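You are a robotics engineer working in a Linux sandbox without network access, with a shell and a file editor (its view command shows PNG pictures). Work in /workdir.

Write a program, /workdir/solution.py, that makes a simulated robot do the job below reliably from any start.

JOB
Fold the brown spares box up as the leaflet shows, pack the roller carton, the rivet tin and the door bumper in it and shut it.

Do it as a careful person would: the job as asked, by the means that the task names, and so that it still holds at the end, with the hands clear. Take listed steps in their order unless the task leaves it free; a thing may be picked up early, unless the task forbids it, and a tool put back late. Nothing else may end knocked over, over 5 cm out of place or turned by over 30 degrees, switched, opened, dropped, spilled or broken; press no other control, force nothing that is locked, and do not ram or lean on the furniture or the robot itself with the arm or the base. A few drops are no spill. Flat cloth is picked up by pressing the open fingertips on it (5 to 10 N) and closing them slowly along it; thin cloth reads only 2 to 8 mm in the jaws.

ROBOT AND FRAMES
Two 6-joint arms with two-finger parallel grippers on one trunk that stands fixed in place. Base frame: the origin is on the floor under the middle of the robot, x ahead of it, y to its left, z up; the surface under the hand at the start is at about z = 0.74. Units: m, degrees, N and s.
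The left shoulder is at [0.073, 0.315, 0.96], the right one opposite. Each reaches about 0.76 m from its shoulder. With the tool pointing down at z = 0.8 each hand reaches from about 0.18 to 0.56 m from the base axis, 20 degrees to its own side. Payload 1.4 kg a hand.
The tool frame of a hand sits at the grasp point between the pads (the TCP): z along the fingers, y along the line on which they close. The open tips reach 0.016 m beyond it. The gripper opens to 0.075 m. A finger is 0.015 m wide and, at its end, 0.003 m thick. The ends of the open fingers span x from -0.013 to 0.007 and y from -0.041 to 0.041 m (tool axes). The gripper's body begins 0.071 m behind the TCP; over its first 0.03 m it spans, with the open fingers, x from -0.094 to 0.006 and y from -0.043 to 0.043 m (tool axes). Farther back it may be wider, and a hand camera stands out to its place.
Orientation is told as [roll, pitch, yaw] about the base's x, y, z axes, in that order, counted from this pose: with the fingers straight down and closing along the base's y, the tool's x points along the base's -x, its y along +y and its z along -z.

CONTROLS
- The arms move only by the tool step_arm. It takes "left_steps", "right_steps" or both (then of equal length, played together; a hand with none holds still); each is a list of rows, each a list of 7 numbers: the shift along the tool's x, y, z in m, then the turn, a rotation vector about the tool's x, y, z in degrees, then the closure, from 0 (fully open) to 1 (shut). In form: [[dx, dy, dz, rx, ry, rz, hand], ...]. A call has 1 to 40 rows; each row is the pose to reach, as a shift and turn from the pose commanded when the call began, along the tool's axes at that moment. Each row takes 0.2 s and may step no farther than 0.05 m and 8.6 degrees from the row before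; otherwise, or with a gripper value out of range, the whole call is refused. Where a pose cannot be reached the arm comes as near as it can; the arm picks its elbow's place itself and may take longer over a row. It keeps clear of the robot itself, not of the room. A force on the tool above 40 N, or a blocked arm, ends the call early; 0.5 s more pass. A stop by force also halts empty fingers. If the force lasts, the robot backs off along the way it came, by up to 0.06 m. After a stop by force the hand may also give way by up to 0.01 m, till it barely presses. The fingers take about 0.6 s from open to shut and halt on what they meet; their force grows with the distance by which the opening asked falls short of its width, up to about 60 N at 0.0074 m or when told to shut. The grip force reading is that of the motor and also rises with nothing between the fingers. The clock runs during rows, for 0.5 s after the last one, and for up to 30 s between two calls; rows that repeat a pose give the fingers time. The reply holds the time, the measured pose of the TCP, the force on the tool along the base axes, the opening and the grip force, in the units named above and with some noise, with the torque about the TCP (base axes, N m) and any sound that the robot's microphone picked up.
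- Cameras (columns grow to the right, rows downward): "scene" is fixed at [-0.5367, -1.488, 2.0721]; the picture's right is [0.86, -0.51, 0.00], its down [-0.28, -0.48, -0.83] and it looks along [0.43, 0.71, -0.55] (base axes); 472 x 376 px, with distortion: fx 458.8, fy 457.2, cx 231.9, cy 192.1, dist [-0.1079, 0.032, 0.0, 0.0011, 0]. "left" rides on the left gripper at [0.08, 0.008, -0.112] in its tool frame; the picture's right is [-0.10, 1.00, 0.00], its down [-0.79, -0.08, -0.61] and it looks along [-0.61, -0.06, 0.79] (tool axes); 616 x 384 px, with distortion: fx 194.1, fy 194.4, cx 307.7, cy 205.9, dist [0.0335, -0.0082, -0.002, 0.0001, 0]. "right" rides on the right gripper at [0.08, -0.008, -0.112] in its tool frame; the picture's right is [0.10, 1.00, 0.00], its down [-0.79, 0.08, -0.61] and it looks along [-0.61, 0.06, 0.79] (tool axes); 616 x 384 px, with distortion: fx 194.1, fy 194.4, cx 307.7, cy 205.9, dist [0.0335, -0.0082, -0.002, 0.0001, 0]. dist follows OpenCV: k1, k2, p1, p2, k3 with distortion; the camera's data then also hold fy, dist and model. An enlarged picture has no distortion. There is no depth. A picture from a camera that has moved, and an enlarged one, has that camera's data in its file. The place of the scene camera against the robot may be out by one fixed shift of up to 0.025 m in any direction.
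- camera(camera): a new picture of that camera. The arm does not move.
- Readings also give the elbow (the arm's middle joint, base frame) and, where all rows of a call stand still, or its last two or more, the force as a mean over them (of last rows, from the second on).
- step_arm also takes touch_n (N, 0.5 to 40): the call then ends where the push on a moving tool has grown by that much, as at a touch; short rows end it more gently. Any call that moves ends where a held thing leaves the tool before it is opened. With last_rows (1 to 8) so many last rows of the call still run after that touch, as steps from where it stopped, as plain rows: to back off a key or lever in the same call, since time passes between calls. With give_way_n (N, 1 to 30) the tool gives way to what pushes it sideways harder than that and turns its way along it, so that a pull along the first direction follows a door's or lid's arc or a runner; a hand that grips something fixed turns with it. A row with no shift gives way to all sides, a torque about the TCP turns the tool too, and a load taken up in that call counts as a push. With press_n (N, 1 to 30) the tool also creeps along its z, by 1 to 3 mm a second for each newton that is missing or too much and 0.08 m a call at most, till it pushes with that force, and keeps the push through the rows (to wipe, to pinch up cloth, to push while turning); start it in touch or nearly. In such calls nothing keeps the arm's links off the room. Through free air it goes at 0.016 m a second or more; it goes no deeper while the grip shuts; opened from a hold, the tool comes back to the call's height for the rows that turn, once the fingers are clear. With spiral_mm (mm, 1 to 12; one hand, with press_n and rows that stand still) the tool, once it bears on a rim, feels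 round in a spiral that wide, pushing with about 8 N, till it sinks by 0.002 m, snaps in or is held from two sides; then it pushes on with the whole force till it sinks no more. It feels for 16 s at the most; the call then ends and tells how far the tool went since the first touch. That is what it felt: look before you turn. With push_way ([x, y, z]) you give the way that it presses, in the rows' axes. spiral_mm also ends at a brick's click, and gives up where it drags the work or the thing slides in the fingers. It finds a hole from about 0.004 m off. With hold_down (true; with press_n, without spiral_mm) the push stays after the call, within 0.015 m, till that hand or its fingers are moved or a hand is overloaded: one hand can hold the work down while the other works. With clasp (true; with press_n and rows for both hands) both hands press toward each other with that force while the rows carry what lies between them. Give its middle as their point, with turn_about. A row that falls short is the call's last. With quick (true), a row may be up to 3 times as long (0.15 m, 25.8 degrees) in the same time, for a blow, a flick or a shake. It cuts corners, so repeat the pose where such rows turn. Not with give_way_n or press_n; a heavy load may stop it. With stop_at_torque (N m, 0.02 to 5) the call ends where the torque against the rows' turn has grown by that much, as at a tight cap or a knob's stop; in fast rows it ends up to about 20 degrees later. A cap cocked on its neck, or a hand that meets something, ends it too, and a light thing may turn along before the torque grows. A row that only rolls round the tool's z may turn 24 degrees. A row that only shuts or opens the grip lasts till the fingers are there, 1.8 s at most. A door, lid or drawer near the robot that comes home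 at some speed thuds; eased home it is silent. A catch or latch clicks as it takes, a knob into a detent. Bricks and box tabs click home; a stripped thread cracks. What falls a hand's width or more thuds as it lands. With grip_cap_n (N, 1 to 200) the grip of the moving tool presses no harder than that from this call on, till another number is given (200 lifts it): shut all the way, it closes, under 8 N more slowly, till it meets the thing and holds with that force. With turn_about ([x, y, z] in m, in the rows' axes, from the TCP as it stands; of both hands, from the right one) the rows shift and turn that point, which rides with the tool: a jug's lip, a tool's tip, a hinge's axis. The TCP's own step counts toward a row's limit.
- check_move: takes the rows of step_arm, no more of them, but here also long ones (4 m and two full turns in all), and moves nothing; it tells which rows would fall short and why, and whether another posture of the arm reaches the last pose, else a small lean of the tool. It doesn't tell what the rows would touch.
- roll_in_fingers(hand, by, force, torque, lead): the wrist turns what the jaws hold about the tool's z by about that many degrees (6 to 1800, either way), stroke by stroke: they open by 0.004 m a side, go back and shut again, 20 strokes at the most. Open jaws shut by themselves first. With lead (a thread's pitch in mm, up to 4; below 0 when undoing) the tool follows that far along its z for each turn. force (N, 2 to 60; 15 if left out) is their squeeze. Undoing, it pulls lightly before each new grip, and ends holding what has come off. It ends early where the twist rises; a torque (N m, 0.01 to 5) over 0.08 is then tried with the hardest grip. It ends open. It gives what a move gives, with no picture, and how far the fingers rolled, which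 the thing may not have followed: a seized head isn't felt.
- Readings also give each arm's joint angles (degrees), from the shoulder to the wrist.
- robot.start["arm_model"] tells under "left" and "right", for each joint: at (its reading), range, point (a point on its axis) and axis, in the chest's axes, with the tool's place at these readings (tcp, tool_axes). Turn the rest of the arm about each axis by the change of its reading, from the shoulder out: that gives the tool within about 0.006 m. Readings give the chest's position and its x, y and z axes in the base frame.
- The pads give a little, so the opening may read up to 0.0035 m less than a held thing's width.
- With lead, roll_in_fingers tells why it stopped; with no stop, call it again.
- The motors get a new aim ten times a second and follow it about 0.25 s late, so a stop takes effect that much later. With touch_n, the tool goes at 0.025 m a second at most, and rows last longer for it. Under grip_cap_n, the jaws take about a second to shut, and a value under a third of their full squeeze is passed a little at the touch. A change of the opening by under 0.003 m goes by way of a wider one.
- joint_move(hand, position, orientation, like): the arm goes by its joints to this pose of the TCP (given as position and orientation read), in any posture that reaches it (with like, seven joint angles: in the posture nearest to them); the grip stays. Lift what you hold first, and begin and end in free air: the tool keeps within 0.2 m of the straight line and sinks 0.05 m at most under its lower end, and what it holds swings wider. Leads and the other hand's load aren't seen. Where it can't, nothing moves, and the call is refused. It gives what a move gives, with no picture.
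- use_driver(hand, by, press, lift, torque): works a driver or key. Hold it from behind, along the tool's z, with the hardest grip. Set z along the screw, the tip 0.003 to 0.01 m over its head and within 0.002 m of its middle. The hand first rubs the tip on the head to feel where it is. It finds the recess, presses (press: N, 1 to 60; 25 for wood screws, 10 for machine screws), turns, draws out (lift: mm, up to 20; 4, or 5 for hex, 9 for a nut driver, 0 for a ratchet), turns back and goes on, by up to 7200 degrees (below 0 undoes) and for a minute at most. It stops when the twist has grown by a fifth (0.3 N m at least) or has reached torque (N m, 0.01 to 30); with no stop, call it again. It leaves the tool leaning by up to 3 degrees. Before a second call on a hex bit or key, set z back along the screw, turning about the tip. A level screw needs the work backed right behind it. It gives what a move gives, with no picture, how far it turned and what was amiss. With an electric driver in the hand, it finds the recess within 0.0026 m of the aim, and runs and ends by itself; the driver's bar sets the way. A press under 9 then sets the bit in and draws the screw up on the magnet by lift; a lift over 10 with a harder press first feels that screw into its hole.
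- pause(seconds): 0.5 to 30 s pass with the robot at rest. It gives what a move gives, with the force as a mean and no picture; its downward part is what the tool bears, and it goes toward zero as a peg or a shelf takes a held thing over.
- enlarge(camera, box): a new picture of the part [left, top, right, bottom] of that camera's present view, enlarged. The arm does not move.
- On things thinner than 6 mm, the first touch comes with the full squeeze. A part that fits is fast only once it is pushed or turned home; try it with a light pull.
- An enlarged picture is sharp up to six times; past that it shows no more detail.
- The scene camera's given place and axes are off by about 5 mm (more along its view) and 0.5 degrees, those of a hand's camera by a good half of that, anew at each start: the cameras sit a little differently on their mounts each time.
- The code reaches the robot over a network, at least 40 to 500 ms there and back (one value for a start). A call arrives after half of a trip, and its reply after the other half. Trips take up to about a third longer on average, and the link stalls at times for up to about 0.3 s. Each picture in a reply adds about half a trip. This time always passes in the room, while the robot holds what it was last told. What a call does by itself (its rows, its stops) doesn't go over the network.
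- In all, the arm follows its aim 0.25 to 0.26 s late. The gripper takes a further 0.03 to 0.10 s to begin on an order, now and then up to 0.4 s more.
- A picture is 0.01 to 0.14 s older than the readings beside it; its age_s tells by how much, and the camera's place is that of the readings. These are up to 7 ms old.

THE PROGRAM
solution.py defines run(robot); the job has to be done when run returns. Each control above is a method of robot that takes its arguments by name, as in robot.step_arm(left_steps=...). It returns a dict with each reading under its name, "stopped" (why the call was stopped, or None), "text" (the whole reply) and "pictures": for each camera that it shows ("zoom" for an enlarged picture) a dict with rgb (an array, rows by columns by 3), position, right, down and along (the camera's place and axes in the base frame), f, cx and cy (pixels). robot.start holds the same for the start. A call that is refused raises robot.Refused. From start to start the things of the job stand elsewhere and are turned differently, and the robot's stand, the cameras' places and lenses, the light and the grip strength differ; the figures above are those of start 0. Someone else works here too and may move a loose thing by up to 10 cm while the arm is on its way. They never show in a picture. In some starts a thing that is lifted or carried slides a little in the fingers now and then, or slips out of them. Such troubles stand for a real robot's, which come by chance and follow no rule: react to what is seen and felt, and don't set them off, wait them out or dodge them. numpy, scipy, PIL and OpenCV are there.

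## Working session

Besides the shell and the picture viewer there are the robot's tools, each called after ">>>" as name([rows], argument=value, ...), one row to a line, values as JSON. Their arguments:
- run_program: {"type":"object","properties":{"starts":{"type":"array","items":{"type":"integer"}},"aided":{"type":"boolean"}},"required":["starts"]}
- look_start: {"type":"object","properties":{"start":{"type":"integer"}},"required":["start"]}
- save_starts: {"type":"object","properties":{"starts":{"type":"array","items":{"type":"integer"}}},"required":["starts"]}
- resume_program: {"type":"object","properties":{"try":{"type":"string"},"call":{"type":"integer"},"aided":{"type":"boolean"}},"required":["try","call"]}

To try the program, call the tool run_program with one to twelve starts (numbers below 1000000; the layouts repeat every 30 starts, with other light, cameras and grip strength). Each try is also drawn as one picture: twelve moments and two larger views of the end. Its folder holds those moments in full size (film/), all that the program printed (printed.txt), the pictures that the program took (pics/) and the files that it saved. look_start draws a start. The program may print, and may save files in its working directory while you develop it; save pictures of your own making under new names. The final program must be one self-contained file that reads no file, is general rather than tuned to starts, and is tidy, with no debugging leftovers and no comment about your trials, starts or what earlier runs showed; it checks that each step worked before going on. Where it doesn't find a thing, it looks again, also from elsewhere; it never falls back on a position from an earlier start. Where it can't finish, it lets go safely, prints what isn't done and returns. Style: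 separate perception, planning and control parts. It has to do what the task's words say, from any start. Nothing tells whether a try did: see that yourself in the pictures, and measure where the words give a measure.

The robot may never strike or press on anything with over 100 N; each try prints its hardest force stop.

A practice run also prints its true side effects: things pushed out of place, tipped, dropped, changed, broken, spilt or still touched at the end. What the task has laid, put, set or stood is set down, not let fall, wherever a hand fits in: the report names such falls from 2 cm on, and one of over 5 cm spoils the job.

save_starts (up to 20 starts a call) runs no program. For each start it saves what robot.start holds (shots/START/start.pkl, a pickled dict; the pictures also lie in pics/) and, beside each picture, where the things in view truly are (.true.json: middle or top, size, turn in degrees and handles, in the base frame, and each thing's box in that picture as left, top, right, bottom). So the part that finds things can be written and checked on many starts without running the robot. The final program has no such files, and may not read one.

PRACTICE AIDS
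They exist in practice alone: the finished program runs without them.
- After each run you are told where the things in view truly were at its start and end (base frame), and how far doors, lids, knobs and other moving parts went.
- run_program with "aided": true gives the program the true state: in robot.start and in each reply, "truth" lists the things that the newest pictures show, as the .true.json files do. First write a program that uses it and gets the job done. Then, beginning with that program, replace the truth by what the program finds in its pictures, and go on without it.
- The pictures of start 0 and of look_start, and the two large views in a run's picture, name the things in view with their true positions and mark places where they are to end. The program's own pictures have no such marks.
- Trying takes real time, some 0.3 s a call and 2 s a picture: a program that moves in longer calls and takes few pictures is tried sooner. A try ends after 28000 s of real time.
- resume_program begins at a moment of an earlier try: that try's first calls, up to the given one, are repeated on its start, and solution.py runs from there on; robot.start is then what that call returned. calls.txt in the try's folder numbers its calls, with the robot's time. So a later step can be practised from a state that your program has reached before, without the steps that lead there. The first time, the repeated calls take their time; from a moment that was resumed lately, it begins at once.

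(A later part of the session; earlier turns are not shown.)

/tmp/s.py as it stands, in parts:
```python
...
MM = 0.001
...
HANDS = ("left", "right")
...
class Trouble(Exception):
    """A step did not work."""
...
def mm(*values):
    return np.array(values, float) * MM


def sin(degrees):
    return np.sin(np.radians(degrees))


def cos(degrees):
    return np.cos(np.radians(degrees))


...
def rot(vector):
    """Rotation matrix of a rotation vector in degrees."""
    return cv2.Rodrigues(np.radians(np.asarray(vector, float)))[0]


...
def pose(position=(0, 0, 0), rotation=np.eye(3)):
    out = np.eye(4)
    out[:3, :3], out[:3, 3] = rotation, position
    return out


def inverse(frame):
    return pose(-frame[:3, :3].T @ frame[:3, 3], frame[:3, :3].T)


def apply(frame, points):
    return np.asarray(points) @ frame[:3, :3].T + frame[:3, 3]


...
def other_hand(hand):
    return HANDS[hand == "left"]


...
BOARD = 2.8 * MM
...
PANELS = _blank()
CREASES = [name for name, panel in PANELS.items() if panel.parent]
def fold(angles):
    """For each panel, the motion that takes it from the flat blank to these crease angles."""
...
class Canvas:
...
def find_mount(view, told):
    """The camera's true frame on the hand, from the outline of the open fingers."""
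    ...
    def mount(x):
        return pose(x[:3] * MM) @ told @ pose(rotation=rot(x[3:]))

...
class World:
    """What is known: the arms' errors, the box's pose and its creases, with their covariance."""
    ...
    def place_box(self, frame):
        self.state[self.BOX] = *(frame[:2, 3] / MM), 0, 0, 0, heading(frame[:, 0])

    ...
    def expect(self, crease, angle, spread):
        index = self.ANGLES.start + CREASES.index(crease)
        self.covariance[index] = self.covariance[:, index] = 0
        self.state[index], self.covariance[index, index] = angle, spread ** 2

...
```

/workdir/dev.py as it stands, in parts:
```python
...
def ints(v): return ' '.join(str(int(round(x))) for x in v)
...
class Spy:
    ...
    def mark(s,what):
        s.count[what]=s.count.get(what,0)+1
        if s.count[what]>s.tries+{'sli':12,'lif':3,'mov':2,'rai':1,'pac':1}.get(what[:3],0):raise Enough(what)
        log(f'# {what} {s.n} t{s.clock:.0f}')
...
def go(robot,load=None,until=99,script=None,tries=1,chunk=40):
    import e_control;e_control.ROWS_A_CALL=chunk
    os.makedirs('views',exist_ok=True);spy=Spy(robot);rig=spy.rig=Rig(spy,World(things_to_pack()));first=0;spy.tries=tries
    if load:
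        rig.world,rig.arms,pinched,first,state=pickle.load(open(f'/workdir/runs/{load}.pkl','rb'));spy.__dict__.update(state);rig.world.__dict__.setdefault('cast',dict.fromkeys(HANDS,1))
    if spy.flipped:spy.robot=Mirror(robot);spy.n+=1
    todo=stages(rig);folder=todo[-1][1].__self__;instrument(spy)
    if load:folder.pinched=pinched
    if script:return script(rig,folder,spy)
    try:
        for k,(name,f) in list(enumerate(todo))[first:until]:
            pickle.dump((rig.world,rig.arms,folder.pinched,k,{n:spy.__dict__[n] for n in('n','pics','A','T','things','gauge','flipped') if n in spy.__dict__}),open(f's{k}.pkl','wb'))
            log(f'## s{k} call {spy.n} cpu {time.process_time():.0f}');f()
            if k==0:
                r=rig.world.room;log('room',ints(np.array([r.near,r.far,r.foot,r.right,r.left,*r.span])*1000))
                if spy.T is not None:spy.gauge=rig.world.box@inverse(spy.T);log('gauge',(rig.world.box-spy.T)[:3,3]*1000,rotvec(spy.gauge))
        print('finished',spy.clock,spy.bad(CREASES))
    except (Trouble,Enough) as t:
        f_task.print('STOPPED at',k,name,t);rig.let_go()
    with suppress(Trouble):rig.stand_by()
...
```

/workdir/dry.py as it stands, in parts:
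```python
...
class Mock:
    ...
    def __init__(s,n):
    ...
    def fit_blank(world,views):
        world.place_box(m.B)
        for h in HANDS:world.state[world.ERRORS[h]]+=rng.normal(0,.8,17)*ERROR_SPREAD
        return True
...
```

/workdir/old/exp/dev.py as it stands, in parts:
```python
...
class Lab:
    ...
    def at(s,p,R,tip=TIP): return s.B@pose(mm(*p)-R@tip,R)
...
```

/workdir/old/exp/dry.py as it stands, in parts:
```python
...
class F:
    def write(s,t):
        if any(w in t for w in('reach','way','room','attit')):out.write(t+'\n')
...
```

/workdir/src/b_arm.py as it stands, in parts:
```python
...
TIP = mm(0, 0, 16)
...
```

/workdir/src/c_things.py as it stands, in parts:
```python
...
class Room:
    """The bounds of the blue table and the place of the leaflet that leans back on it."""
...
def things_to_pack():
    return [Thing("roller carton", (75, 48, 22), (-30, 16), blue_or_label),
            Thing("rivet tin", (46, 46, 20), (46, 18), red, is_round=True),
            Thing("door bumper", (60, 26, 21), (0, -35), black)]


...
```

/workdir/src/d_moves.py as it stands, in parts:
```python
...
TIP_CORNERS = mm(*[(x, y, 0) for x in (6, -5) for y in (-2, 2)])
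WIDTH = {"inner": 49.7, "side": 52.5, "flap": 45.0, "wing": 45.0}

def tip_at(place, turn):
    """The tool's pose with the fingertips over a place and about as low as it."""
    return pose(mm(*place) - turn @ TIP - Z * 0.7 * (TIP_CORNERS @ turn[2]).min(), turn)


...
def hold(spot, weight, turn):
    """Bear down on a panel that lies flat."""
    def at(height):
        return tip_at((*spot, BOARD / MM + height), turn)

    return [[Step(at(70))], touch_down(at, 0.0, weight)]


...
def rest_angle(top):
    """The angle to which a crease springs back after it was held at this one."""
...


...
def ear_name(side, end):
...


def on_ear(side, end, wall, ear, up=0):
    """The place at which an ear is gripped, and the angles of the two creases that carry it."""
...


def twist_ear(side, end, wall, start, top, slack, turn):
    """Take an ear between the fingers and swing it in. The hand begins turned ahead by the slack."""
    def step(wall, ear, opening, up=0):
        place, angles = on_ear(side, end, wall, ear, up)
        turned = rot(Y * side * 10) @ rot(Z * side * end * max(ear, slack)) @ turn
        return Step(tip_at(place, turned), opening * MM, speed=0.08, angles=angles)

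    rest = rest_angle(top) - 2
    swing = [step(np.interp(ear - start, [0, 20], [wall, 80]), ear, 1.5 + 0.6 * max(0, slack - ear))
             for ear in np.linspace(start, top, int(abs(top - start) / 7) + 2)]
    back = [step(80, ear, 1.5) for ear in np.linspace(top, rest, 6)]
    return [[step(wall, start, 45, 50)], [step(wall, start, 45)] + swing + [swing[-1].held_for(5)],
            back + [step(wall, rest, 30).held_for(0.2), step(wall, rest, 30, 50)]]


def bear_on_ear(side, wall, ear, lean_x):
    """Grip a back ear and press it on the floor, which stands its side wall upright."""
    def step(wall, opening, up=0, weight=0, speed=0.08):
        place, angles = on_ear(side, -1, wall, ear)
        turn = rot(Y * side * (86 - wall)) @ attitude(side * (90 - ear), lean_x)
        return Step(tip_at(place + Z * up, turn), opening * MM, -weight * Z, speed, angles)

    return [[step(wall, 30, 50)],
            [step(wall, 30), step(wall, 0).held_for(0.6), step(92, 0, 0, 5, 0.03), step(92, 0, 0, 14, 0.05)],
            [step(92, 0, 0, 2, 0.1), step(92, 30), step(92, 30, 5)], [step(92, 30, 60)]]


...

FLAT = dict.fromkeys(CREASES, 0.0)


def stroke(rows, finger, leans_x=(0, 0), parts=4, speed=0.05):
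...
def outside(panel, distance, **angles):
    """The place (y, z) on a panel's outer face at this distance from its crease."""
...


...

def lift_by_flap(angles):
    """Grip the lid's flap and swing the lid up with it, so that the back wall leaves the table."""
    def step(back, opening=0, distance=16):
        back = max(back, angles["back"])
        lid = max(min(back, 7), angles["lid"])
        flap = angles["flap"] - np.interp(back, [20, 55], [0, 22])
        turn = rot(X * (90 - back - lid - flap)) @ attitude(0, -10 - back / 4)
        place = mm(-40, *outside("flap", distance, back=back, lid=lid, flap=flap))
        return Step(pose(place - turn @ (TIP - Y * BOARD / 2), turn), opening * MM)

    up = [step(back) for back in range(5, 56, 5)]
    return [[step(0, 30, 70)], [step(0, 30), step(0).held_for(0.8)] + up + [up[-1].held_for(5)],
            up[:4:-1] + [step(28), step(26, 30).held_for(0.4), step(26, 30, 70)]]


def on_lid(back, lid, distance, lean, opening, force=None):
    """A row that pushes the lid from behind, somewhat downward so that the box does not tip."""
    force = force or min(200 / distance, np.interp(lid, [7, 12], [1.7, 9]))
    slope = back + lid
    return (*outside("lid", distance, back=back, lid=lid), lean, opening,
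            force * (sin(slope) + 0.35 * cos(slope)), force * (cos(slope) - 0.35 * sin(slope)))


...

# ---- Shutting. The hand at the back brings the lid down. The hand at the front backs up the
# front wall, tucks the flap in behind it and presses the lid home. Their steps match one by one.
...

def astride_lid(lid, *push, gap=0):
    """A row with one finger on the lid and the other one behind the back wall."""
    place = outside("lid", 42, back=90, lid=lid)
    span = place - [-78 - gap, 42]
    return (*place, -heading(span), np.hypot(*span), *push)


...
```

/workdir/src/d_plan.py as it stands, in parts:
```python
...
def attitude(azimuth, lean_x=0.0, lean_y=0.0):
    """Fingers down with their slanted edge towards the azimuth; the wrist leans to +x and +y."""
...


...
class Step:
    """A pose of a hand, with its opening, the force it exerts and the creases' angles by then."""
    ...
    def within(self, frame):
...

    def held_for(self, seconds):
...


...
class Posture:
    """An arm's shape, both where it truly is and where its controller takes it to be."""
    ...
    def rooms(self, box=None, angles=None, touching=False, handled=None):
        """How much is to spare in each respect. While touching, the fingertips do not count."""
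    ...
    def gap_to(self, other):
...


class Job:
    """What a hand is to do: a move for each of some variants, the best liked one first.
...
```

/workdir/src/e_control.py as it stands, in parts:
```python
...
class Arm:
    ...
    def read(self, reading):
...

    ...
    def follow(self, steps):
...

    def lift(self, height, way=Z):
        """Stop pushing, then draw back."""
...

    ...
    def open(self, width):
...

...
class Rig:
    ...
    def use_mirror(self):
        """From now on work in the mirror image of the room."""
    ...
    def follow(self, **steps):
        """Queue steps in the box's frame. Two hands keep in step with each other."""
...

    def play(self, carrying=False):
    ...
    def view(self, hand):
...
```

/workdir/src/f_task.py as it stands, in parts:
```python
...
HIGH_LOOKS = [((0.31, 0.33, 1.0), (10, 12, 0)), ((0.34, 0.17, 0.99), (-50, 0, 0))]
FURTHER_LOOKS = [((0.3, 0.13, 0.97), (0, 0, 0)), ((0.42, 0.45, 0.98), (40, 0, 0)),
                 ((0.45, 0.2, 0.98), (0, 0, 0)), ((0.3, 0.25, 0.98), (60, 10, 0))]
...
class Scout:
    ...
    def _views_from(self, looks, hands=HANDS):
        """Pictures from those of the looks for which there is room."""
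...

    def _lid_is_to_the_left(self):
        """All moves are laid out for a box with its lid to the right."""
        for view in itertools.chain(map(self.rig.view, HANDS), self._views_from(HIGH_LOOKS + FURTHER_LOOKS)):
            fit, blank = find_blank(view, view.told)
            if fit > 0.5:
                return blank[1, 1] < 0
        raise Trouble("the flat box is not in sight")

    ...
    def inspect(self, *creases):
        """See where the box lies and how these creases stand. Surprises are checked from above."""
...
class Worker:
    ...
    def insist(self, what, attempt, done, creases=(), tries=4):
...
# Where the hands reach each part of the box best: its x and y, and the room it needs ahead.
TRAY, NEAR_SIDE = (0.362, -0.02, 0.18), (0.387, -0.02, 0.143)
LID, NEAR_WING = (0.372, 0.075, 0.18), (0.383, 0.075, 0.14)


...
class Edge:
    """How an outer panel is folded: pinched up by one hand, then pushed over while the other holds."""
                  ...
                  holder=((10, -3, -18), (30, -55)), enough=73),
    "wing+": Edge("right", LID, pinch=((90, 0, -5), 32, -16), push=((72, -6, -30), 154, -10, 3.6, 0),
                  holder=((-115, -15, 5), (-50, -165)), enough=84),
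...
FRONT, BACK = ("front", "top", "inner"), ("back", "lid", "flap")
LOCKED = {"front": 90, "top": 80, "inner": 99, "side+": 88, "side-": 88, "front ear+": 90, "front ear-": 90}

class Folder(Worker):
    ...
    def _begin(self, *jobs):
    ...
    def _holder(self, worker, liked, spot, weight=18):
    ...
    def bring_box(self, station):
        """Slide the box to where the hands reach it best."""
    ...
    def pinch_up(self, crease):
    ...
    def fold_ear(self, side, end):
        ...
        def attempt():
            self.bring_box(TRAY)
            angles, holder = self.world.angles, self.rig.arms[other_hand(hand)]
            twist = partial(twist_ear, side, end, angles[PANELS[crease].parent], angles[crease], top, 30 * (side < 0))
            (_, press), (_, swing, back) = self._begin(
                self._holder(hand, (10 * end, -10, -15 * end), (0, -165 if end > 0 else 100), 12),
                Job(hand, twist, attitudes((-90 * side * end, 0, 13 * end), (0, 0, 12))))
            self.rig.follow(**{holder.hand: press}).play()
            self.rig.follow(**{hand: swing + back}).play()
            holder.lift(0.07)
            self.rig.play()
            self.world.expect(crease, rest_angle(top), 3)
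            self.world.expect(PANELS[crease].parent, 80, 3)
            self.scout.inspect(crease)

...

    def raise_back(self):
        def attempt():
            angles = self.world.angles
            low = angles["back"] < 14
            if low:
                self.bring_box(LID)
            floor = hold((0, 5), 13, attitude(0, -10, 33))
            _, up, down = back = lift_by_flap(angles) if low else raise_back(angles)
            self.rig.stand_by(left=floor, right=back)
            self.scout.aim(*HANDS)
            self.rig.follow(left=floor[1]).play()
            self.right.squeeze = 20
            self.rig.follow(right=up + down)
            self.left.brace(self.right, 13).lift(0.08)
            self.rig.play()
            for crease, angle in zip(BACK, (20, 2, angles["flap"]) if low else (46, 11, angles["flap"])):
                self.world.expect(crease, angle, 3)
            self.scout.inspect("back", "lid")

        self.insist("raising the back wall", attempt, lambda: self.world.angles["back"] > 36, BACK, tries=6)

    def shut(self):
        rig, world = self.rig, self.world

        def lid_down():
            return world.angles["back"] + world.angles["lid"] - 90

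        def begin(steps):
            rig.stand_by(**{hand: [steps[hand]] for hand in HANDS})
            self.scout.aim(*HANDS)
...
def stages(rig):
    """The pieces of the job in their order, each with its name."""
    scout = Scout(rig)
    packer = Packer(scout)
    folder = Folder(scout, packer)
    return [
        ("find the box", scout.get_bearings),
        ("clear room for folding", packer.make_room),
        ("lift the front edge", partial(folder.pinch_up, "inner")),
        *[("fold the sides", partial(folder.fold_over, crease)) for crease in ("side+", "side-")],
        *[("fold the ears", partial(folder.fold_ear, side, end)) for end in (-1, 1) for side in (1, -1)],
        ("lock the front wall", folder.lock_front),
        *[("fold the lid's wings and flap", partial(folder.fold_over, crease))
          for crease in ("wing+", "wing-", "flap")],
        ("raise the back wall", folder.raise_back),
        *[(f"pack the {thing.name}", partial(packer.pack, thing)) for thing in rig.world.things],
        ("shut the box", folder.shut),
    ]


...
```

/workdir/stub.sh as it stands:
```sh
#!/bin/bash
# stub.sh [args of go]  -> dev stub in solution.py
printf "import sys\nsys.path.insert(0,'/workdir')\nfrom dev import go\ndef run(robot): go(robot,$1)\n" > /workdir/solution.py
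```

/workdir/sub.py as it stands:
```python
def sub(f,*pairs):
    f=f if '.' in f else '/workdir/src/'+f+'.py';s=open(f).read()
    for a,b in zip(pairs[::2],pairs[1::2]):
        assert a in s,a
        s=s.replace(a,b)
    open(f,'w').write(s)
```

```bash
cd /workdir && cat > t_flap.py <<'E'
from dev import *
def step(back,lid,flap,x,t,opening=0,d=24):
    turn=rot(X*(90-back-lid-flap))@attitude(0,-t)
    place=mm(x,*outside('flap',d,back=back,lid=lid,flap=flap))
    return Step(pose(place-turn@(TIP-Y*BOARD/2),turn),opening*MM,angles=FLAT)
w=World(things_to_pack())
for box in [(.372,.075),(.372,-.02),(.335,.075),(.335,-.02)]:
  w.place_box(pose([*box,.74]))
  for hand in HANDS:
    out=[]
    for t in range(0,71,10):
      for x in (-55,-10,35):
        ps=[Posture.at(w,hand,s.within(w.box)) for s in [step(46,3,15,x,t,30,65),step(46,3,15,x,t),step(46,3,50,x,t),step(44,2,80,x,t),step(42,0,108,x,t)]]
        rs=[min(p.rooms(None,FLAT,True).values()) for p in ps];out.append((min(rs),t,x,ints(np.array(rs)*1000),ints(ps[0].joints),ints(ps[-1].joints)))
    for o in sorted(out)[-2:]:print(box,hand,*o[1:],sep=' | ')
E
python t_flap.py
```

```text
(0.372, 0.075) | left | 70 | -10 | 8 16 15 14 13 | -74 60 39 60 70 -41 | -67 35 129 -59 48 -74
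(0.372, 0.075) | left | 70 | 35 | 8 34 59 58 58 | -69 61 39 48 68 -30 | -61 38 123 -58 42 -72
(0.372, 0.075) | right | 50 | 35 | 89 77 82 73 43 | 17 -14 139 0 3 31 | 52 35 104 36 -71 18
(0.372, 0.075) | right | 40 | 35 | 114 100 105 91 54 | 14 -9 129 13 10 28 | 50 44 85 65 -66 36
(0.372, -0.02) | left | 70 | -10 | -1036 -843 15 14 13 | -76 78 -353 440 71 -48 | -71 47 103 -43 53 -76
(0.372, -0.02) | left | 70 | -55 | -1015 -930 -14 -18 -23 | -80 92 -380 466 71 -61 | -77 44 106 -42 58 -79
(0.372, -0.02) | right | 30 | -10 | 123 100 108 87 55 | -8 -11 126 35 26 6 | 43 31 107 61 -62 37
(0.372, -0.02) | right | 30 | 35 | 136 125 132 110 61 | -7 -1 117 34 26 7 | 38 35 99 55 -64 27
(0.335, 0.075) | left | 70 | -10 | 2 -12 -13 -17 -21 | -78 63 33 74 71 -53 | -72 33 132 -58 53 -76
(0.335, 0.075) | left | 70 | 35 | 8 23 23 22 21 | -73 60 40 57 70 -39 | -66 36 128 -59 47 -73
(0.335, 0.075) | right | 50 | 35 | 74 53 57 45 29 | 20 -24 145 3 0 33 | 57 34 105 49 -71 32
(0.335, 0.075) | right | 40 | 35 | 98 78 84 67 42 | 16 -17 136 15 8 29 | 55 42 90 71 -65 45
(0.335, -0.02) | left | 70 | 35 | -1037 -834 23 22 21 | -76 77 -350 436 71 -46 | -70 47 102 -43 52 -75
(0.335, -0.02) | left | 70 | -10 | -1022 -913 -13 -17 -21 | -80 89 -374 461 71 -59 | -76 45 106 -42 57 -78
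(0.335, -0.02) | right | 40 | 35 | 99 78 84 67 43 | -7 -18 135 22 24 11 | 45 24 120 38 -67 22
(0.335, -0.02) | right | 30 | 35 | 127 104 112 91 60 | -8 -9 124 35 26 7 | 42 32 105 60 -63 35
```

```bash
cd /workdir; grep -n "^class World" -A62 src/c_world.py | cut -d- -f2- ; grep "## s10" runs/075_start*/log.txt; grep -h "^room" runs/075_start{17,20,21,22,26,28,2,6,10}/log.txt
```

```text
76:class World:
    """What is known: the arms' errors, the box's pose and its creases, with their covariance."""

    ERRORS = {"left": slice(0, 17), "right": slice(23, 40)}
    SLACK = {"left": slice(17, 23), "right": slice(40, 46)}
    BOX, ANGLES = slice(46, 52), slice(52, 66)
    SLACK_SPREAD = np.array([0.1, 0.08, 0.1, 0.2, 0.2, 0.3])

    def __init__(self, things):
        self.state = np.zeros(66)
        spread = np.full(66, 0.3)
        for hand in HANDS:
            self.state[self.ERRORS[hand]] = ERROR_MEAN
            spread[self.ERRORS[hand]], spread[self.SLACK[hand]] = ERROR_SPREAD, self.SLACK_SPREAD
        spread[self.BOX] = 50, 50, 0.2, 0.1, 0.1, 10
        self.covariance = np.diag(spread ** 2)
        self.mount, self.cast, self.seen_from = {}, dict.fromkeys(HANDS, 1), {}
        self.room, self.things = None, things

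    # ---- reading the state

    @property
    def box(self):
        x, y, z, roll, pitch, yaw = self.state[self.BOX]
        return pose(mm(x, y, z) + Z * TABLE_Z, rot([roll, pitch, 0]) @ rot(Z * yaw))

    @property
    def angles(self):
        return dict(zip(CREASES, self.state[self.ANGLES]))

    def doubt(self, crease):
        return np.sqrt(np.diag(self.covariance)[self.ANGLES][CREASES.index(crease)])

    def tool(self, hand, joints):
        return true_pose(hand, joints + self.state[self.SLACK[hand]], self.state[self.ERRORS[hand]])

    def camera(self, view):
        return self.tool(view.hand, view.joints) @ self.mount[view.hand]

    def canvas(self, view):
        return Canvas(view, self.camera(view), self.arms_in(view))

    def joints_for(self, hand, tool):
        joints = backward(hand, tool)
        for _ in range(3):
            joints = backward(hand, tool @ inverse(self.tool(hand, joints)) @ forward(hand, joints))
        return joints

    def others(self, thing=None):
        return [other for other in self.things if other is not thing and other.frame is not None]

    def ground(self, place):
        """The height of what lies flat at this place: the table, or board on it."""
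        local = apply(inverse(self.box), place)[None, :2]
        covered = any(inside_outline(PANELS[name].outline, local)[0]
                      for name, frame in fold(self.angles).items() if not raised(name, frame))
        return TABLE_Z + BOARD * covered

    # ---- what the hands have done

    def place_box(self, frame):
        self.state[self.BOX] = *(frame[:2, 3] / MM), 0, 0, 0, heading(frame[:, 0])

runs/075_start10/log.txt:## s10 call 208 cpu 82
runs/075_start15/log.txt:## s10 call 214 cpu 74
runs/075_start17/log.txt:## s10 call 226 cpu 80
runs/075_start2/log.txt:## s10 call 220 cpu 78
runs/075_start20/log.txt:## s10 call 220 cpu 76
runs/075_start21/log.txt:## s10 call 237 cpu 96
runs/075_start22/log.txt:## s10 call 217 cpu 76
runs/075_start26/log.txt:## s10 call 220 cpu 89
runs/075_start28/log.txt:## s10 call 246 cpu 148
runs/075_start6/log.txt:## s10 call 204 cpu 66
room 245 740 595 -660 280 -451 30
room 280 775 630 -555 390 -305 155
room 275 780 640 -555 390 -335 123
room 265 780 620 -515 425 -290 170
room 185 685 530 -610 330 -385 96
room 170 675 520 -665 275 -400 35
room 275 770 615 -655 290 -496 -55
room 230 725 580 -510 435 -260 200
room 185 685 535 -455 485 -170 305
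```

```bash
cd /workdir && python - <<'E'
import re
from sub import sub
s=open('src/d_moves.py').read()
a=s.index('def twist_ear(');b=s.index('def bear_on_ear(')
s=s[:a]+'''def twist(step, start, top, slack):
    """Take a small panel between the fingers and swing it in. The hand begins turned ahead by the slack."""
    rest = rest_angle(top) - 2
    swing = [step(angle, 1.5 + 0.6 * max(0, slack - angle))
             for angle in np.linspace(start, top, int(abs(top - start) / 7) + 2)]
    back = [step(angle, 1.5) for angle in np.linspace(top, rest, 6)]
    return [[step(start, 45, 50)], [step(start, 45)] + swing + [swing[-1].held_for(5)],
            back + [step(rest, 30).held_for(0.2), step(rest, 30, 50)]]


def twist_ear(side, end, now, top, slack, turn):
    name = ear_name(side, end)

    def step(ear, opening, up=0):
        wall = np.interp(ear - now[name], [0, 20], [now[PANELS[name].parent], 80])
        place, angles = on_ear(side, end, wall, ear, up)
        turned = rot(Y * side * 10) @ rot(Z * side * end * max(ear, slack)) @ turn
        return Step(tip_at(place, turned), opening * MM, speed=0.08, angles=angles)

    return twist(step, now[name], top, slack)


def twist_wing(name, now, top, beginning):
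    """The wrist ends up tilted away from the wing's crease, so that the inner finger clears the lid."""
    side, (slack, first_tilt) = PANELS[name].outward[0], beginning

    def step(wing, opening, up=0):
        angles, tilt = {**now, name: wing, "flap": 0}, np.interp(wing, [slack, 90, 150], [first_tilt, 0, 23])
        turn = fold({**angles, name: max(wing, slack)})[name][:3, :3] @ rot(X * 90) @ attitude(90 - 90 * side, side * tilt)
        place = apply(fold(angles)[name], mm(side * 118, -238, 1.4))
        return Step(pose(place - turn @ (TIP + Z * up * MM), turn), opening * MM, speed=0.08, angles=angles)

    return twist(step, now[name], top, slack)


'''+s[b:]
a=s.index('def lift_by_flap(');b=s.index('def on_lid(');c=s.index('def raise_back(');d=s.index('# ---- Shutting.');e=s.index('def astride_lid(')
s=s[:a]+'''def steer_flap(now, goal, rest, grip):
    """Grip the lid's flap and lead it to a goal, then ease it to rest. These are angles of BACK."""
    (along, tilt), flattest = grip, 26

    def step(angles, opening=0, away=0, up=0, speed=0.1):
        slope, angles = sum(angles), dict(zip(BACK, angles))
        turn = rot(X * (90 - slope)) @ attitude(0, -tilt)
        rise = np.clip(2 * (slope - flattest), 0, slope)
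        place = mm(along, *outside("flap", 24, **angles)) + mm(0, -away * cos(rise), away * sin(rise) + up)
        return Step(pose(place - turn @ (TIP - Y * BOARD / 2), turn), opening * MM, speed=speed, angles=angles)

    start = np.maximum([now[crease] for crease in BACK], [1, 0, 0])
    start[2] += max(0, flattest - start.sum())
    catch = [step(start, 27, 38, 8), step(start, 27, 38, speed=0.02), step(start, 27, speed=0.04),
             step(start).held_for(0.8)]
    lead = [step(angles) for angles in np.linspace(start, goal, 17)[1:]]
    ease = [step(angles) for angles in np.linspace(goal, rest, 9)[1:]]
    return [[step(start, 27, 45, 25)], catch, lead + [lead[-1].held_for(5)],
            ease + [step(rest, 27).held_for(0.4), step(rest, 27, 55)]]


'''+s[d:e]+s[b:c]+s[e:]
s=s.replace('''FLAT = dict.fromkeys(CREASES, 0.0)
''','''FLAT = dict.fromkeys(CREASES, 0.0)
FRONT, BACK = ("front", "top", "inner"), ("back", "lid", "flap")
''').replace(''', "flap": 45.0, "wing": 45.0}''',''', "flap": 45.0}''')
open('src/d_moves.py','w').write(s)

s=open('src/f_task.py').read()
a=s.index('    "wing+": Edge(');b=s.index('LOCKED = ')
s=s[:a]+'''    "flap": Edge("right", LID, pinch=((0, -3, 0), 38, 0)),
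}
'''+s[b:]
a=s.index('    def raise_back(self):');b=s.index('    def shut(self):')
s=s[:a]+'''    def _work_on_lid(self, move_for, variants, expected):
        """A move of the right hand, while the left one holds the tray down."""
        self.bring_box(LID)
        (_, press), (_, *phases) = self._begin(self._holder("right", (0, -10, 35), (0, 15), 13),
                                               Job("right", partial(move_for, self.world.angles), variants))
        self.rig.follow(left=press).play()
        self.right.squeeze = 20
        self.rig.follow(right=sum(phases, [])).play()
        self.left.lift(0.08)
        self.rig.play()
        for crease, angle in expected.items():
            self.world.expect(crease, angle, 3)
        self.scout.inspect(*expected)

    def raise_back(self):
        def attempt():
            if self.world.angles["back"] < 5:
                self.pinch_up("flap")
                self.pinched.discard("flap")
            rest, grips = (45, 3, 12), list(itertools.product((-30, 20), (18, 24, 12)))
            self._work_on_lid(partial(steer_flap, (89, 10, 10), rest), grips, dict(zip(BACK, rest)))

        self.insist("raising the back wall", attempt, lambda: self.world.angles["back"] > 36, BACK, tries=6)

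    def fold_wing(self, crease):
        beginnings = list(itertools.product((0, 20, 35, 45), (0, -12, -22)))
        attempt = partial(self._work_on_lid, partial(twist_wing, crease, 152), beginnings, {crease: rest_angle(152)})
        self.insist(f"folding the {crease}", attempt, lambda: self.world.angles[crease] > 80, [crease])

    def fold_flap(self):
        def attempt():
            back, lid = self.world.angles["back"], self.world.angles["lid"]
            rest, grips = (back, lid, rest_angle(108)), list(itertools.product((20, -20), (35, 42, 28)))
            self._work_on_lid(partial(steer_flap, (back, lid, 112), rest), grips, dict(zip(BACK, rest)))

        self.insist("folding the flap", attempt, lambda: self.world.angles["flap"] > 52, BACK)

'''+s[b:]
a=s.index('    def _lid_is_to_the_left');b=s.index('        for hand in HANDS:\n            world.cast[hand]')
s=s[:a]+'''    def _find_blank(self):
        """Find the cameras' mounts and the flat blank. Gives the views that it took."""
        world, rig = self.world, self.rig
        views = [rig.view(hand) for hand in HANDS]
        told = {view.hand: inverse(rig.arms[view.hand].reading) @ view.told for view in views}
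        views += self._views_from(HIGH_LOOKS)
        for hand in HANDS:
            mounts = [find_mount(view, told[hand]) for view in views if view.hand == hand]
            world.mount[hand] = max(mounts, key=lambda mount: mount[1])[0]
        if not fit_blank(world, views):
            views += self._views_from(FURTHER_LOOKS)
            if not fit_blank(world, views):
                raise Trouble("the flat box is not in sight")
        return views

    def get_bearings(self):
        """Find the blank, the table, the arms' errors and the things.

        All moves are laid out for a box with its lid to the right, and mirrored for any other.
        """
        world, views = self.world, self._find_blank()
        if world.box[1, 1] < 0:
            world.forget_all()
            self.rig.use_mirror()
            views = self._find_blank()
'''+s[b:]
open('src/f_task.py','w').write(s)
sub('d_moves','def steer_flap(now, goal, rest, grip):','def steer_flap(goal, rest, now, grip):','def twist_wing(name, now, top, beginning):','def twist_wing(name, top, now, beginning):')
sub('f_task','''            angles, holder = self.world.angles, self.rig.arms[other_hand(hand)]
            twist = partial(twist_ear, side, end, angles[PANELS[crease].parent], angles[crease], top, 30 * (side < 0))
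''','''            holder = self.rig.arms[other_hand(hand)]
            twisting = partial(twist_ear, side, end, self.world.angles, top, 30 * (side < 0))
''','Job(hand, twist, ','Job(hand, twisting, ',
'''TRAY, NEAR_SIDE = (0.362, -0.02, 0.18), (0.387, -0.02, 0.143)
LID, NEAR_WING = (0.372, 0.075, 0.18), (0.383, 0.075, 0.14)
''','''TRAY, NEAR_SIDE, LID = (0.362, -0.02, 0.18), (0.387, -0.02, 0.143), (0.372, 0.075, 0.18)
''','''        *[("fold the lid's wings and flap", partial(folder.fold_over, crease))
          for crease in ("wing+", "wing-", "flap")],
        ("raise the back wall", folder.raise_back),
''','''        ("raise the back wall", folder.raise_back),
        *[("fold the lid's wings", partial(folder.fold_wing, crease)) for crease in ("wing+", "wing-")],
        ("fold the lid's flap", folder.fold_flap),
''')
sub('c_world','''    def __init__(self, things):
        self.state = np.zeros(66)
''','''    def __init__(self, things):
        self.things = things
        self.forget_all()

    def forget_all(self):
        self.state = np.zeros(66)
''','''        self.room, self.things = None, things
''','''        self.room = None
''')
s=open('dev.py').read()
s=s.replace("    if load:folder.pinched=pinched\n","    if load:folder.pinched=pinched\n").replace("'rai':1,","")
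open('dev.py','w').write(s)
E
(python dry.py 2 -v) > d1.txt 2>&1 & (python dry.py 28 -v) > d2.txt 2>&1; wait; tail -13 d1.txt; tail -13 d2.txt
```

```text
folding the back ear+ room 16 cpu 2 t 241
folding the back ear- room 15 cpu 1 t 261
folding the front ear+ room 23 cpu 0 t 283
folding the front ear- room 18 cpu 0 t 302
locking the front wall room 22 cpu 1 t 343
raising the back wall: the hands have no room to work
raising the back wall: the hands have no room to work
raising the back wall: the hands have no room to work
raising the back wall: the hands have no room to work
raising the back wall: the hands have no room to work
raising the back wall: the hands have no room to work
  STOPPED raise the back wall raising the back wall did not work
2 cpu 47 s 422 calls 179 pics 108 {'sliding the box': 4, 'ng the back wall': 6} {' back wall:joint l': 15}
folding the back ear+ room 16 cpu 2 t 236
folding the back ear- room 18 cpu 1 t 257
folding the front ear+ room 23 cpu 0 t 278
folding the front ear- room 21 cpu 0 t 298
locking the front wall room 16 cpu 1 t 338
raising the back wall: the hands have no room to work
raising the back wall: the hands have no room to work
raising the back wall: the hands have no room to work
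raising the back wall: the hands have no room to work
raising the back wall: the hands have no room to work
raising the back wall: the hands have no room to work
  STOPPED raise the back wall raising the back wall did not work
28 cpu 54 s 408 calls 179 pics 108 {'sliding the box': 4, 'ng the back wall': 6} {}
```

```bash
cd /workdir && cat > t_flap.py <<'E'
from dev import *
w=World(things_to_pack());w.place_box(pose([float(sys.argv[1]),.075,.74]))
r=w.room=Room.__new__(Room);r.foot=float(sys.argv[1])+.176;r.far=r.foot+.12;r.right=-.46;r.left=.4;r.span=np.array([-.4,.1])
for k,v in {**LOCKED,'back ear+':88,'back ear-':88,'flap':13}.items():w.expect(k,v,1)
H=Posture.at(w,'left',hold((0,15),13,attitude(0,-10,35))[1][-1].within(w.box))
def show(name,move,n=5):
    print(name);steps=sum(move,[])
    for st in steps[:4]+steps[4::n]:
        p=Posture.at(w,'right',st.within(w.box));r=dict(p.rooms(None,st.angles,True),other=p.gap_to(H))
        if min(r.values())<.014:print('  ',steps.index(st),ints(p.joints),{k:round(v*1000) for k,v in r.items() if v<.014})
show('raise',steer_flap((89,10,10),(45,3,12),w.angles,(-30,18)),2)
for k,v in zip(BACK,(45,3,12)):w.expect(k,v,1)
show('w+',twist_wing('wing+',152,w.angles,(20,-12)),3)
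show('w-',twist_wing('wing-',152,w.angles,(35,0)),3)
for k in '+-':w.expect('wing'+k,88,1)
show('flap',steer_flap((45,3,112),(45,3,62),w.angles,(20,35)),2)
E
python t_flap.py .348
```

```text
raise
   0 -29 41 128 30 64 -29 {'platform': 2, 'room': 13}
   1 -27 44 129 23 64 -26 {'platform': 4}
   2 -27 46 129 22 64 -26 {'platform': 7}
   3 -20 43 138 0 65 -8 {'platform': 7}
   4 -20 43 138 0 65 -8 {'platform': 7}
   6 -14 22 144 3 55 0 {'platform': 2}
   20 58 52 31 103 -25 56 {'joints': -37, 'other': 4}
   22 55 36 58 85 -21 53 {'joints': 7}
w+
   22 28 9 123 20 19 -101 {'box': 13}
   25 29 5 135 7 15 -111 {'box': 1}
w-
   0 21 -32 150 44 39 -118 {'joints': 0}
   22 26 18 109 52 33 -21 {'box': 13}
   25 23 27 102 60 36 -16 {'box': 1}
flap
   20 56 59 67 102 -65 62 {'joints': -34, 'other': 14}
   22 55 52 73 91 -63 55 {'joints': -8}
```

```bash
cd /workdir && sed -i 's/(-30,18)/(40,30)/; s/(45,3,112)/(39,0,111)/; s/(35,0)/(45,0)/; s/(20,35)/(30,40)/' t_flap.py && python t_flap.py .34 && python t_flap.py .385
```

```text
raise
   20 55 50 36 89 -34 49 {'joints': -3}
w+
   22 28 8 125 20 18 -100 {'box': 13}
   25 29 3 136 7 15 -110 {'box': 1}
w-
   22 27 17 111 52 33 -20 {'box': 13}
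   25 23 25 104 59 36 -15 {'box': 1}
flap
raise
   20 51 87 -37 122 -34 44 {'joints': -97, 'box': 11}
w+
   22 25 16 115 23 20 -104 {'box': 13}
   25 25 11 127 9 17 -114 {'joints': 10, 'box': 1}
w-
   22 24 26 99 57 33 -24 {'box': 13}
   25 21 34 91 66 35 -18 {'box': 1}
flap
```

```bash
cd /workdir && sed -i 's/(along, tilt), flattest = grip, 26/(along, tilt), flattest = grip, 31/' src/d_moves.py && cat > t_flap2.py <<'E'
from dev import *
for bx in (.335,.36,.385):
    w=World(things_to_pack());w.place_box(pose([bx,.075,.74]))
    r=w.room=Room.__new__(Room);r.foot=bx+.176;r.far=r.foot+.12;r.right=-.46;r.left=.4;r.span=np.array([-.4,.1])
    for k,v in {**LOCKED,'back ear+':88,'back ear-':88,'flap':13}.items():w.expect(k,v,1)
    H=Posture.at(w,'left',hold((0,15),13,attitude(0,-10,35))[1][-1].within(w.box));out=[]
    for g in itertools.product((-35,-10,15,40),(25,32,40,46)):
        worst={}
        for st in sum(steer_flap((89,9,6),(45,3,12),w.angles,g),[])[::2]:
            p=Posture.at(w,'right',st.within(w.box))
            for k,v in dict(p.rooms(None,st.angles,True),other=p.gap_to(H)).items():worst[k]=min(v,worst.get(k,1))
        out.append((min(worst.values()),worst['joints'],g,{k:round(v*1000) for k,v in worst.items() if v<.04}))
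    for o in sorted(out)[-4:]:print(bx,*o[2:])
E
python t_flap2.py
```

```text
0.335 (15, 25) {'joints': 9, 'platform': 22, 'table': 21, 'box': 22, 'room': 26, 'other': 35}
0.335 (15, 32) {'joints': 32, 'platform': 12, 'table': 20, 'box': 20, 'room': 31, 'other': 24}
0.335 (40, 40) {'platform': 29, 'table': 18, 'box': 17, 'other': 27}
0.335 (40, 32) {'joints': 29, 'platform': 37, 'table': 20, 'box': 20, 'room': 34, 'other': 39}
0.36 (15, 40) {'platform': 29, 'table': 18, 'box': 17, 'other': 24}
0.36 (40, 40) {'table': 18, 'box': 17, 'other': 36}
0.36 (40, 32) {'joints': 19, 'table': 20, 'box': 20, 'room': 37}
0.36 (15, 32) {'joints': 29, 'platform': 37, 'table': 20, 'box': 20, 'room': 34, 'other': 33}
0.385 (15, 40) {'table': 18, 'box': 17, 'other': 32}
0.385 (40, 40) {'joints': 34, 'table': 18, 'box': 17}
0.385 (15, 32) {'joints': 19, 'table': 20, 'box': 20, 'room': 37}
0.385 (-10, 32) {'joints': 29, 'platform': 37, 'table': 20, 'box': 20, 'room': 34, 'other': 28}
```

```bash
cd /workdir && python - <<'E'
from sub import sub
sub('f_task','''            rest, grips = (45, 3, 12), list(itertools.product((-30, 20), (18, 24, 12)))
            self._work_on_lid(partial(steer_flap, (89, 10, 10), rest), grips, dict(zip(BACK, rest)))
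''','''            self._steer_flap((89, 9, 6), (45, 3, 12))
''','''        def attempt():
            back, lid = self.world.angles["back"], self.world.angles["lid"]
            rest, grips = (back, lid, rest_angle(108)), list(itertools.product((20, -20), (35, 42, 28)))
            self._work_on_lid(partial(steer_flap, (back, lid, 112), rest), grips, dict(zip(BACK, rest)))
''','''        def attempt():
            back, lid = self.world.angles["back"], self.world.angles["lid"]
            self._steer_flap((back - 5, lid, 111), (back, lid, rest_angle(108)))
''','''    def raise_back(self):
''','''    def _steer_flap(self, goal, rest):
        grips = list(itertools.product((32, 10), (38, 32, 45)))
        self._work_on_lid(partial(steer_flap, goal, rest), grips, dict(zip(BACK, rest)))

    def raise_back(self):
''')
E
(python dry.py 2 -v) > d1.txt 2>&1 & (python dry.py 28 -v) > d2.txt 2>&1; wait; tail -13 d1.txt; tail -13 d2.txt; ./stub.sh "load='075_start26/s10',tries=1,chunk=10"
```

```text
locking the front wall room 22 cpu 1 t 343
lifting the edge of the flap room 12 cpu 5 t 392
folding the wing+ room 1 cpu 5 t 416
folding the wing- room 1 cpu 4 t 437
folding the flap room 6 cpu 4 t 459
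   left roller carton 540 220 -> 340 88 tilt 15.0
packing the roller carton room 13 cpu 2 t 476
   left rivet tin 450 235 -> 416 90 tilt 0.0
packing the rivet tin room 13 cpu 5 t 491
   left door bumper 360 250 -> 370 37 tilt 0.0
packing the door bumper room 13 cpu 2 t 509
shutting the lid room 19 cpu 4 t 558
2 cpu 59 s 559 calls 215 pics 112 {'sliding the box': 4} {'ng the lid:joint l': 13}
lifting the edge of the flap room 12 cpu 5 t 388
folding the wing+ room 1 cpu 5 t 411
folding the wing- room 1 cpu 4 t 433
folding the flap room 5 cpu 4 t 455
   left roller carton 525 205 -> 322 93 tilt 0.0
packing the roller carton room 18 cpu 2 t 475
   left rivet tin 450 235 -> 398 95 tilt 0.0
packing the rivet tin room 13 cpu 5 t 490
   left door bumper 270 235 -> 510 250 tilt 15.0
   left door bumper 510 250 -> 352 42 tilt 15.0
packing the door bumper room 10 cpu 3 t 526
shutting the lid room 16 cpu 3 t 574
28 cpu 66 s 576 calls 219 pics 114 {'sliding the box': 4} {}
```

```bash
cd /workdir && cat > t_wing.py <<'E'
from dev import *
for bx in (.34,.356,.385):
  w=World(things_to_pack());w.place_box(pose([bx,.068,.74]))
  r=w.room=Room.__new__(Room);r.foot=.525 if bx<.37 else .575;r.far=r.foot+.12;r.right=-.46;r.left=.4;r.span=np.array([-.4,.1])
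  for k,v in {**LOCKED,'back ear+':88,'back ear-':88,'flap':12,'back':45,'lid':3}.items():w.expect(k,v,1)
  for name in ('wing+','wing-'):
    out=[]
    for g in itertools.product((0,20,35,45),(0,-12,-22)):
        worst={}
        for st in sum(twist_wing(name,152,w.angles,g),[])[:16]:
            p=Posture.at(w,'right',st.within(w.box))
            for k,v in p.rooms(None,{**st.angles,'flap':12},True).items():worst[k]=min(v,worst.get(k,1))
        out.append(f"{g[0]},{g[1]}:"+''.join(f'{k[0]}{v*1000:.0f}' for k,v in worst.items() if v<.02))
    print(bx,name,*out)
for k in '+-':w.expect('wing'+k,88,1)
for g in [(32,38),(10,38),(10,45)]:print(g,ints([Posture.at(w,'right',st.within(w.box)).rooms(None,st.angles,True)['box']*1000 for st in sum(steer_flap((40,3,111),(45,3,62),w.angles,g),[])]))
E
python t_wing.py
```

```text
0.34 wing+ 0,0:b18r14 0,-12:b18 0,-22:b2 20,0:b18r19 20,-12:b16 20,-22:b3 35,0:b18 35,-12:b10 35,-22:b-2 45,0:b18 45,-12:b5 45,-22:b-4
0.34 wing- 0,0:j-114p7b18 0,-12:j-155b18 0,-22:j-149b2 20,0:j-49p15b18 20,-12:j-107b16 20,-22:j-145b3 35,0:j-4p19b18 35,-12:j-67b10 35,-22:j-115b-2 45,0:b18 45,-12:j-39b5 45,-22:j-92b-4
0.356 wing+ 0,0:b18r-1 0,-12:b18 0,-22:b2 20,0:b18r4 20,-12:b16 20,-22:b3 35,0:b18r10 35,-12:b10 35,-22:b-2 45,0:b18r17 45,-12:b5 45,-22:b-4
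0.356 wing- 0,0:j-118p10b18 0,-12:j-152b18 0,-22:j-154b2 20,0:j-55b18 20,-12:j-109b16 20,-22:j-146b3 35,0:j-11b18 35,-12:j-69b10 35,-22:j-115b-2 45,0:j17b18 45,-12:j-42b5 45,-22:j-92b-4
0.385 wing+ 0,0:b18r19 0,-12:b18 0,-22:b2 20,0:b18 20,-12:b16 20,-22:b3 35,0:b18 35,-12:b10 35,-22:b-2 45,0:b18 45,-12:b5 45,-22:b-4
0.385 wing- 0,0:j-125b18 0,-12:j-149b18 0,-22:j-150b2 20,0:j-63b18 20,-12:j-112b16 20,-22:j-147b3 35,0:j-19b18 35,-12:j-73b10 35,-22:j-116b-2 45,0:j8b18 45,-12:j-45b5 45,-22:j-92b-4
(32, 38) 83 64 57 26 17 17 17 17 17 17 17 17 17 17 17 17 17 17 17 17 17 17 17 17 17 17 17 17 17 17 26 74
(10, 38) 83 64 57 26 17 17 17 17 17 17 17 17 17 17 17 17 17 17 17 17 17 17 17 17 17 17 17 17 17 17 26 74
(10, 45) 80 60 54 24 14 14 14 14 14 14 14 14 14 14 14 14 14 14 14 14 14 14 14 14 14 14 14 14 14 14 24 71
```

```bash
cd /workdir && python - <<'E'
from sub import sub
sub('d_moves','''        angles, tilt = {**now, name: wing, "flap": 0}, np.interp(wing, [slack, 90, 150], [first_tilt, 0, 23])
        turn = fold({**angles, name: max(wing, slack)})[name][:3, :3] @ rot(X * 90) @ attitude(90 - 90 * side, side * tilt)
        place = apply(fold(angles)[name], mm(side * 118, -238, 1.4))
        return Step(pose(place - turn @ (TIP + Z * up * MM), turn), opening * MM, speed=0.08, angles=angles)
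''','''        tilt = np.interp(wing, [slack, top], [first_tilt, 23 * side])
        turn = fold({**now, name: max(wing, slack)})[name][:3, :3] @ rot(X * 90) @ attitude(90 - 90 * side, tilt)
        place = apply(fold({**now, name: wing})[name], mm(side * 118, -238, 1.4))
        return Step(pose(place - turn @ (TIP + Z * up * MM), turn), opening * MM, speed=0.08, angles=FLAT)
''')
s=open('t_wing.py').read()
s=s.replace("(0,-12,-22)","(-12,-22)").replace("for st in sum(twist_wing(name,152,w.angles,g),[])[:16]:","for st in sum(twist_wing(name,152,w.angles,g),[])[:26]:")
s=s[:s.index('for g in [(32,38)')]+'''
for spot,att in [((0,15),(0,-10,35)),((0,25),(0,-10,40)),((30,15),(0,0,40)),((30,15),(-30,0,40)),((30,15),(30,0,40))]:
  H=Posture.at(w,'left',hold(spot,13,attitude(*att))[1][-1].within(w.box));H0=Posture.at(w,'left',hold(spot,13,attitude(*att))[0][0].within(w.box))
  for g in [(32,38),(10,38)]:
    worst={}
    for st in sum(steer_flap((40,3,111),(45,3,62),w.angles,g),[]):
        p=Posture.at(w,'right',st.within(w.box))
        for k,v in dict(p.rooms(None,st.angles,True),other=p.gap_to(H),up=p.gap_to(H0)).items():worst[k]=min(v,worst.get(k,1))
    print(spot,att,round(min(H.rooms(None,None,True).values())*1000),g,''.join(f'{k[0]}{v*1000:.0f}' for k,v in worst.items() if v<.04))
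'''
open('t_wing.py','w').write(s)
E
python t_wing.py
```

```text
0.34 wing+ 0,-12:j16 0,-22:j16 20,-12:j16 20,-22:j16 35,-12:j16 35,-22:j16 45,-12:j16 45,-22:j16
0.34 wing- 0,-12:j-55p-4 0,-22:j-8p-16 20,-12:j15p7 20,-22:j16p0 35,-12:p13 35,-22:p8 45,-12:p18 45,-22:p14
0.356 wing+ 0,-12:j13 0,-22:j13 20,-12:j13 20,-22:j13 35,-12:j13 35,-22:j13 45,-12:j13 45,-22:j13
0.356 wing- 0,-12:j-65p-3 0,-22:j-13p-16 20,-12:j3p12 20,-22:j18p4 35,-12: 35,-22:p16 45,-12: 45,-22:
0.385 wing+ 0,-12:j8 0,-22:j8 20,-12:j8 20,-22:j8 35,-12:j8 35,-22:j8 45,-12:j8 45,-22:j8
0.385 wing- 0,-12:j-79p3 0,-22:j-36p-12 20,-12:j-12 20,-22:p9 35,-12: 35,-22: 45,-12: 45,-22:
(0, 15) (0, -10, 35) -4 (32, 38) b17u-10
(0, 15) (0, -10, 35) -4 (10, 38) j32b17u-9
(0, 25) (0, -10, 40) -3 (32, 38) b17u8
(0, 25) (0, -10, 40) -3 (10, 38) j32b17u8
(30, 15) (0, 0, 40) -6 (32, 38) b17u11
(30, 15) (0, 0, 40) -6 (10, 38) j32b17u27
(30, 15) (-30, 0, 40) -5 (32, 38) b17u4
(30, 15) (-30, 0, 40) -5 (10, 38) j32b17u15
(30, 15) (30, 0, 40) -7 (32, 38) b17o31u14
(30, 15) (30, 0, 40) -7 (10, 38) j32b17o20u6
```

```bash
cd /workdir && python - <<'E'
from sub import sub
sub('f_task','self._holder("right", (0, -10, 35), (0, 15), 13)','self._holder("right", (0, -5, 28), (30, 0), 13)',
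'itertools.product((32, 10), (38, 32, 45))','itertools.product((12, 35), (38, 32, 45))',
'''        beginnings = list(itertools.product((0, 20, 35, 45), (0, -12, -22)))
        attempt = partial(self._work_on_lid, partial(twist_wing, crease, 152), beginnings, {crease: rest_angle(152)})
''','''        slacks, top = (0, 25, 35, 45), 151
        attempt = partial(self._work_on_lid, partial(twist_wing, crease, top), slacks, {crease: rest_angle(top)})
''')
sub('d_moves','def twist_wing(name, top, now, beginning):','def twist_wing(name, top, now, slack):',
'side, (slack, first_tilt) = PANELS[name].outward[0], beginning','side = PANELS[name].outward[0]','[first_tilt, 23 * side]','[-13, 22 * side]')
E
(python dry.py 2 -v) > d1.txt 2>&1 & (python dry.py 28 -v) > d2.txt 2>&1; wait; tail -13 d1.txt | head -6; tail -1 d1.txt; tail -13 d2.txt | head -5; tail -1 d2.txt
```

```text
locking the front wall room 22 cpu 1 t 343
lifting the edge of the flap room 9 cpu 5 t 392
folding the wing+ room 15 cpu 1 t 418
folding the wing- room 16 cpu 1 t 439
folding the flap room 12 cpu 3 t 461
   left roller carton 540 220 -> 340 88 tilt 15.0
2 cpu 43 s 561 calls 215 pics 112 {'sliding the box': 4} {'ng the lid:joint l': 13}
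lifting the edge of the flap room 15 cpu 2 t 387
folding the wing+ room 11 cpu 3 t 413
folding the wing- room 16 cpu 1 t 434
folding the flap room 10 cpu 3 t 455
   left roller carton 525 205 -> 322 93 tilt 0.0
28 cpu 50 s 576 calls 219 pics 114 {'sliding the box': 4} {}
```

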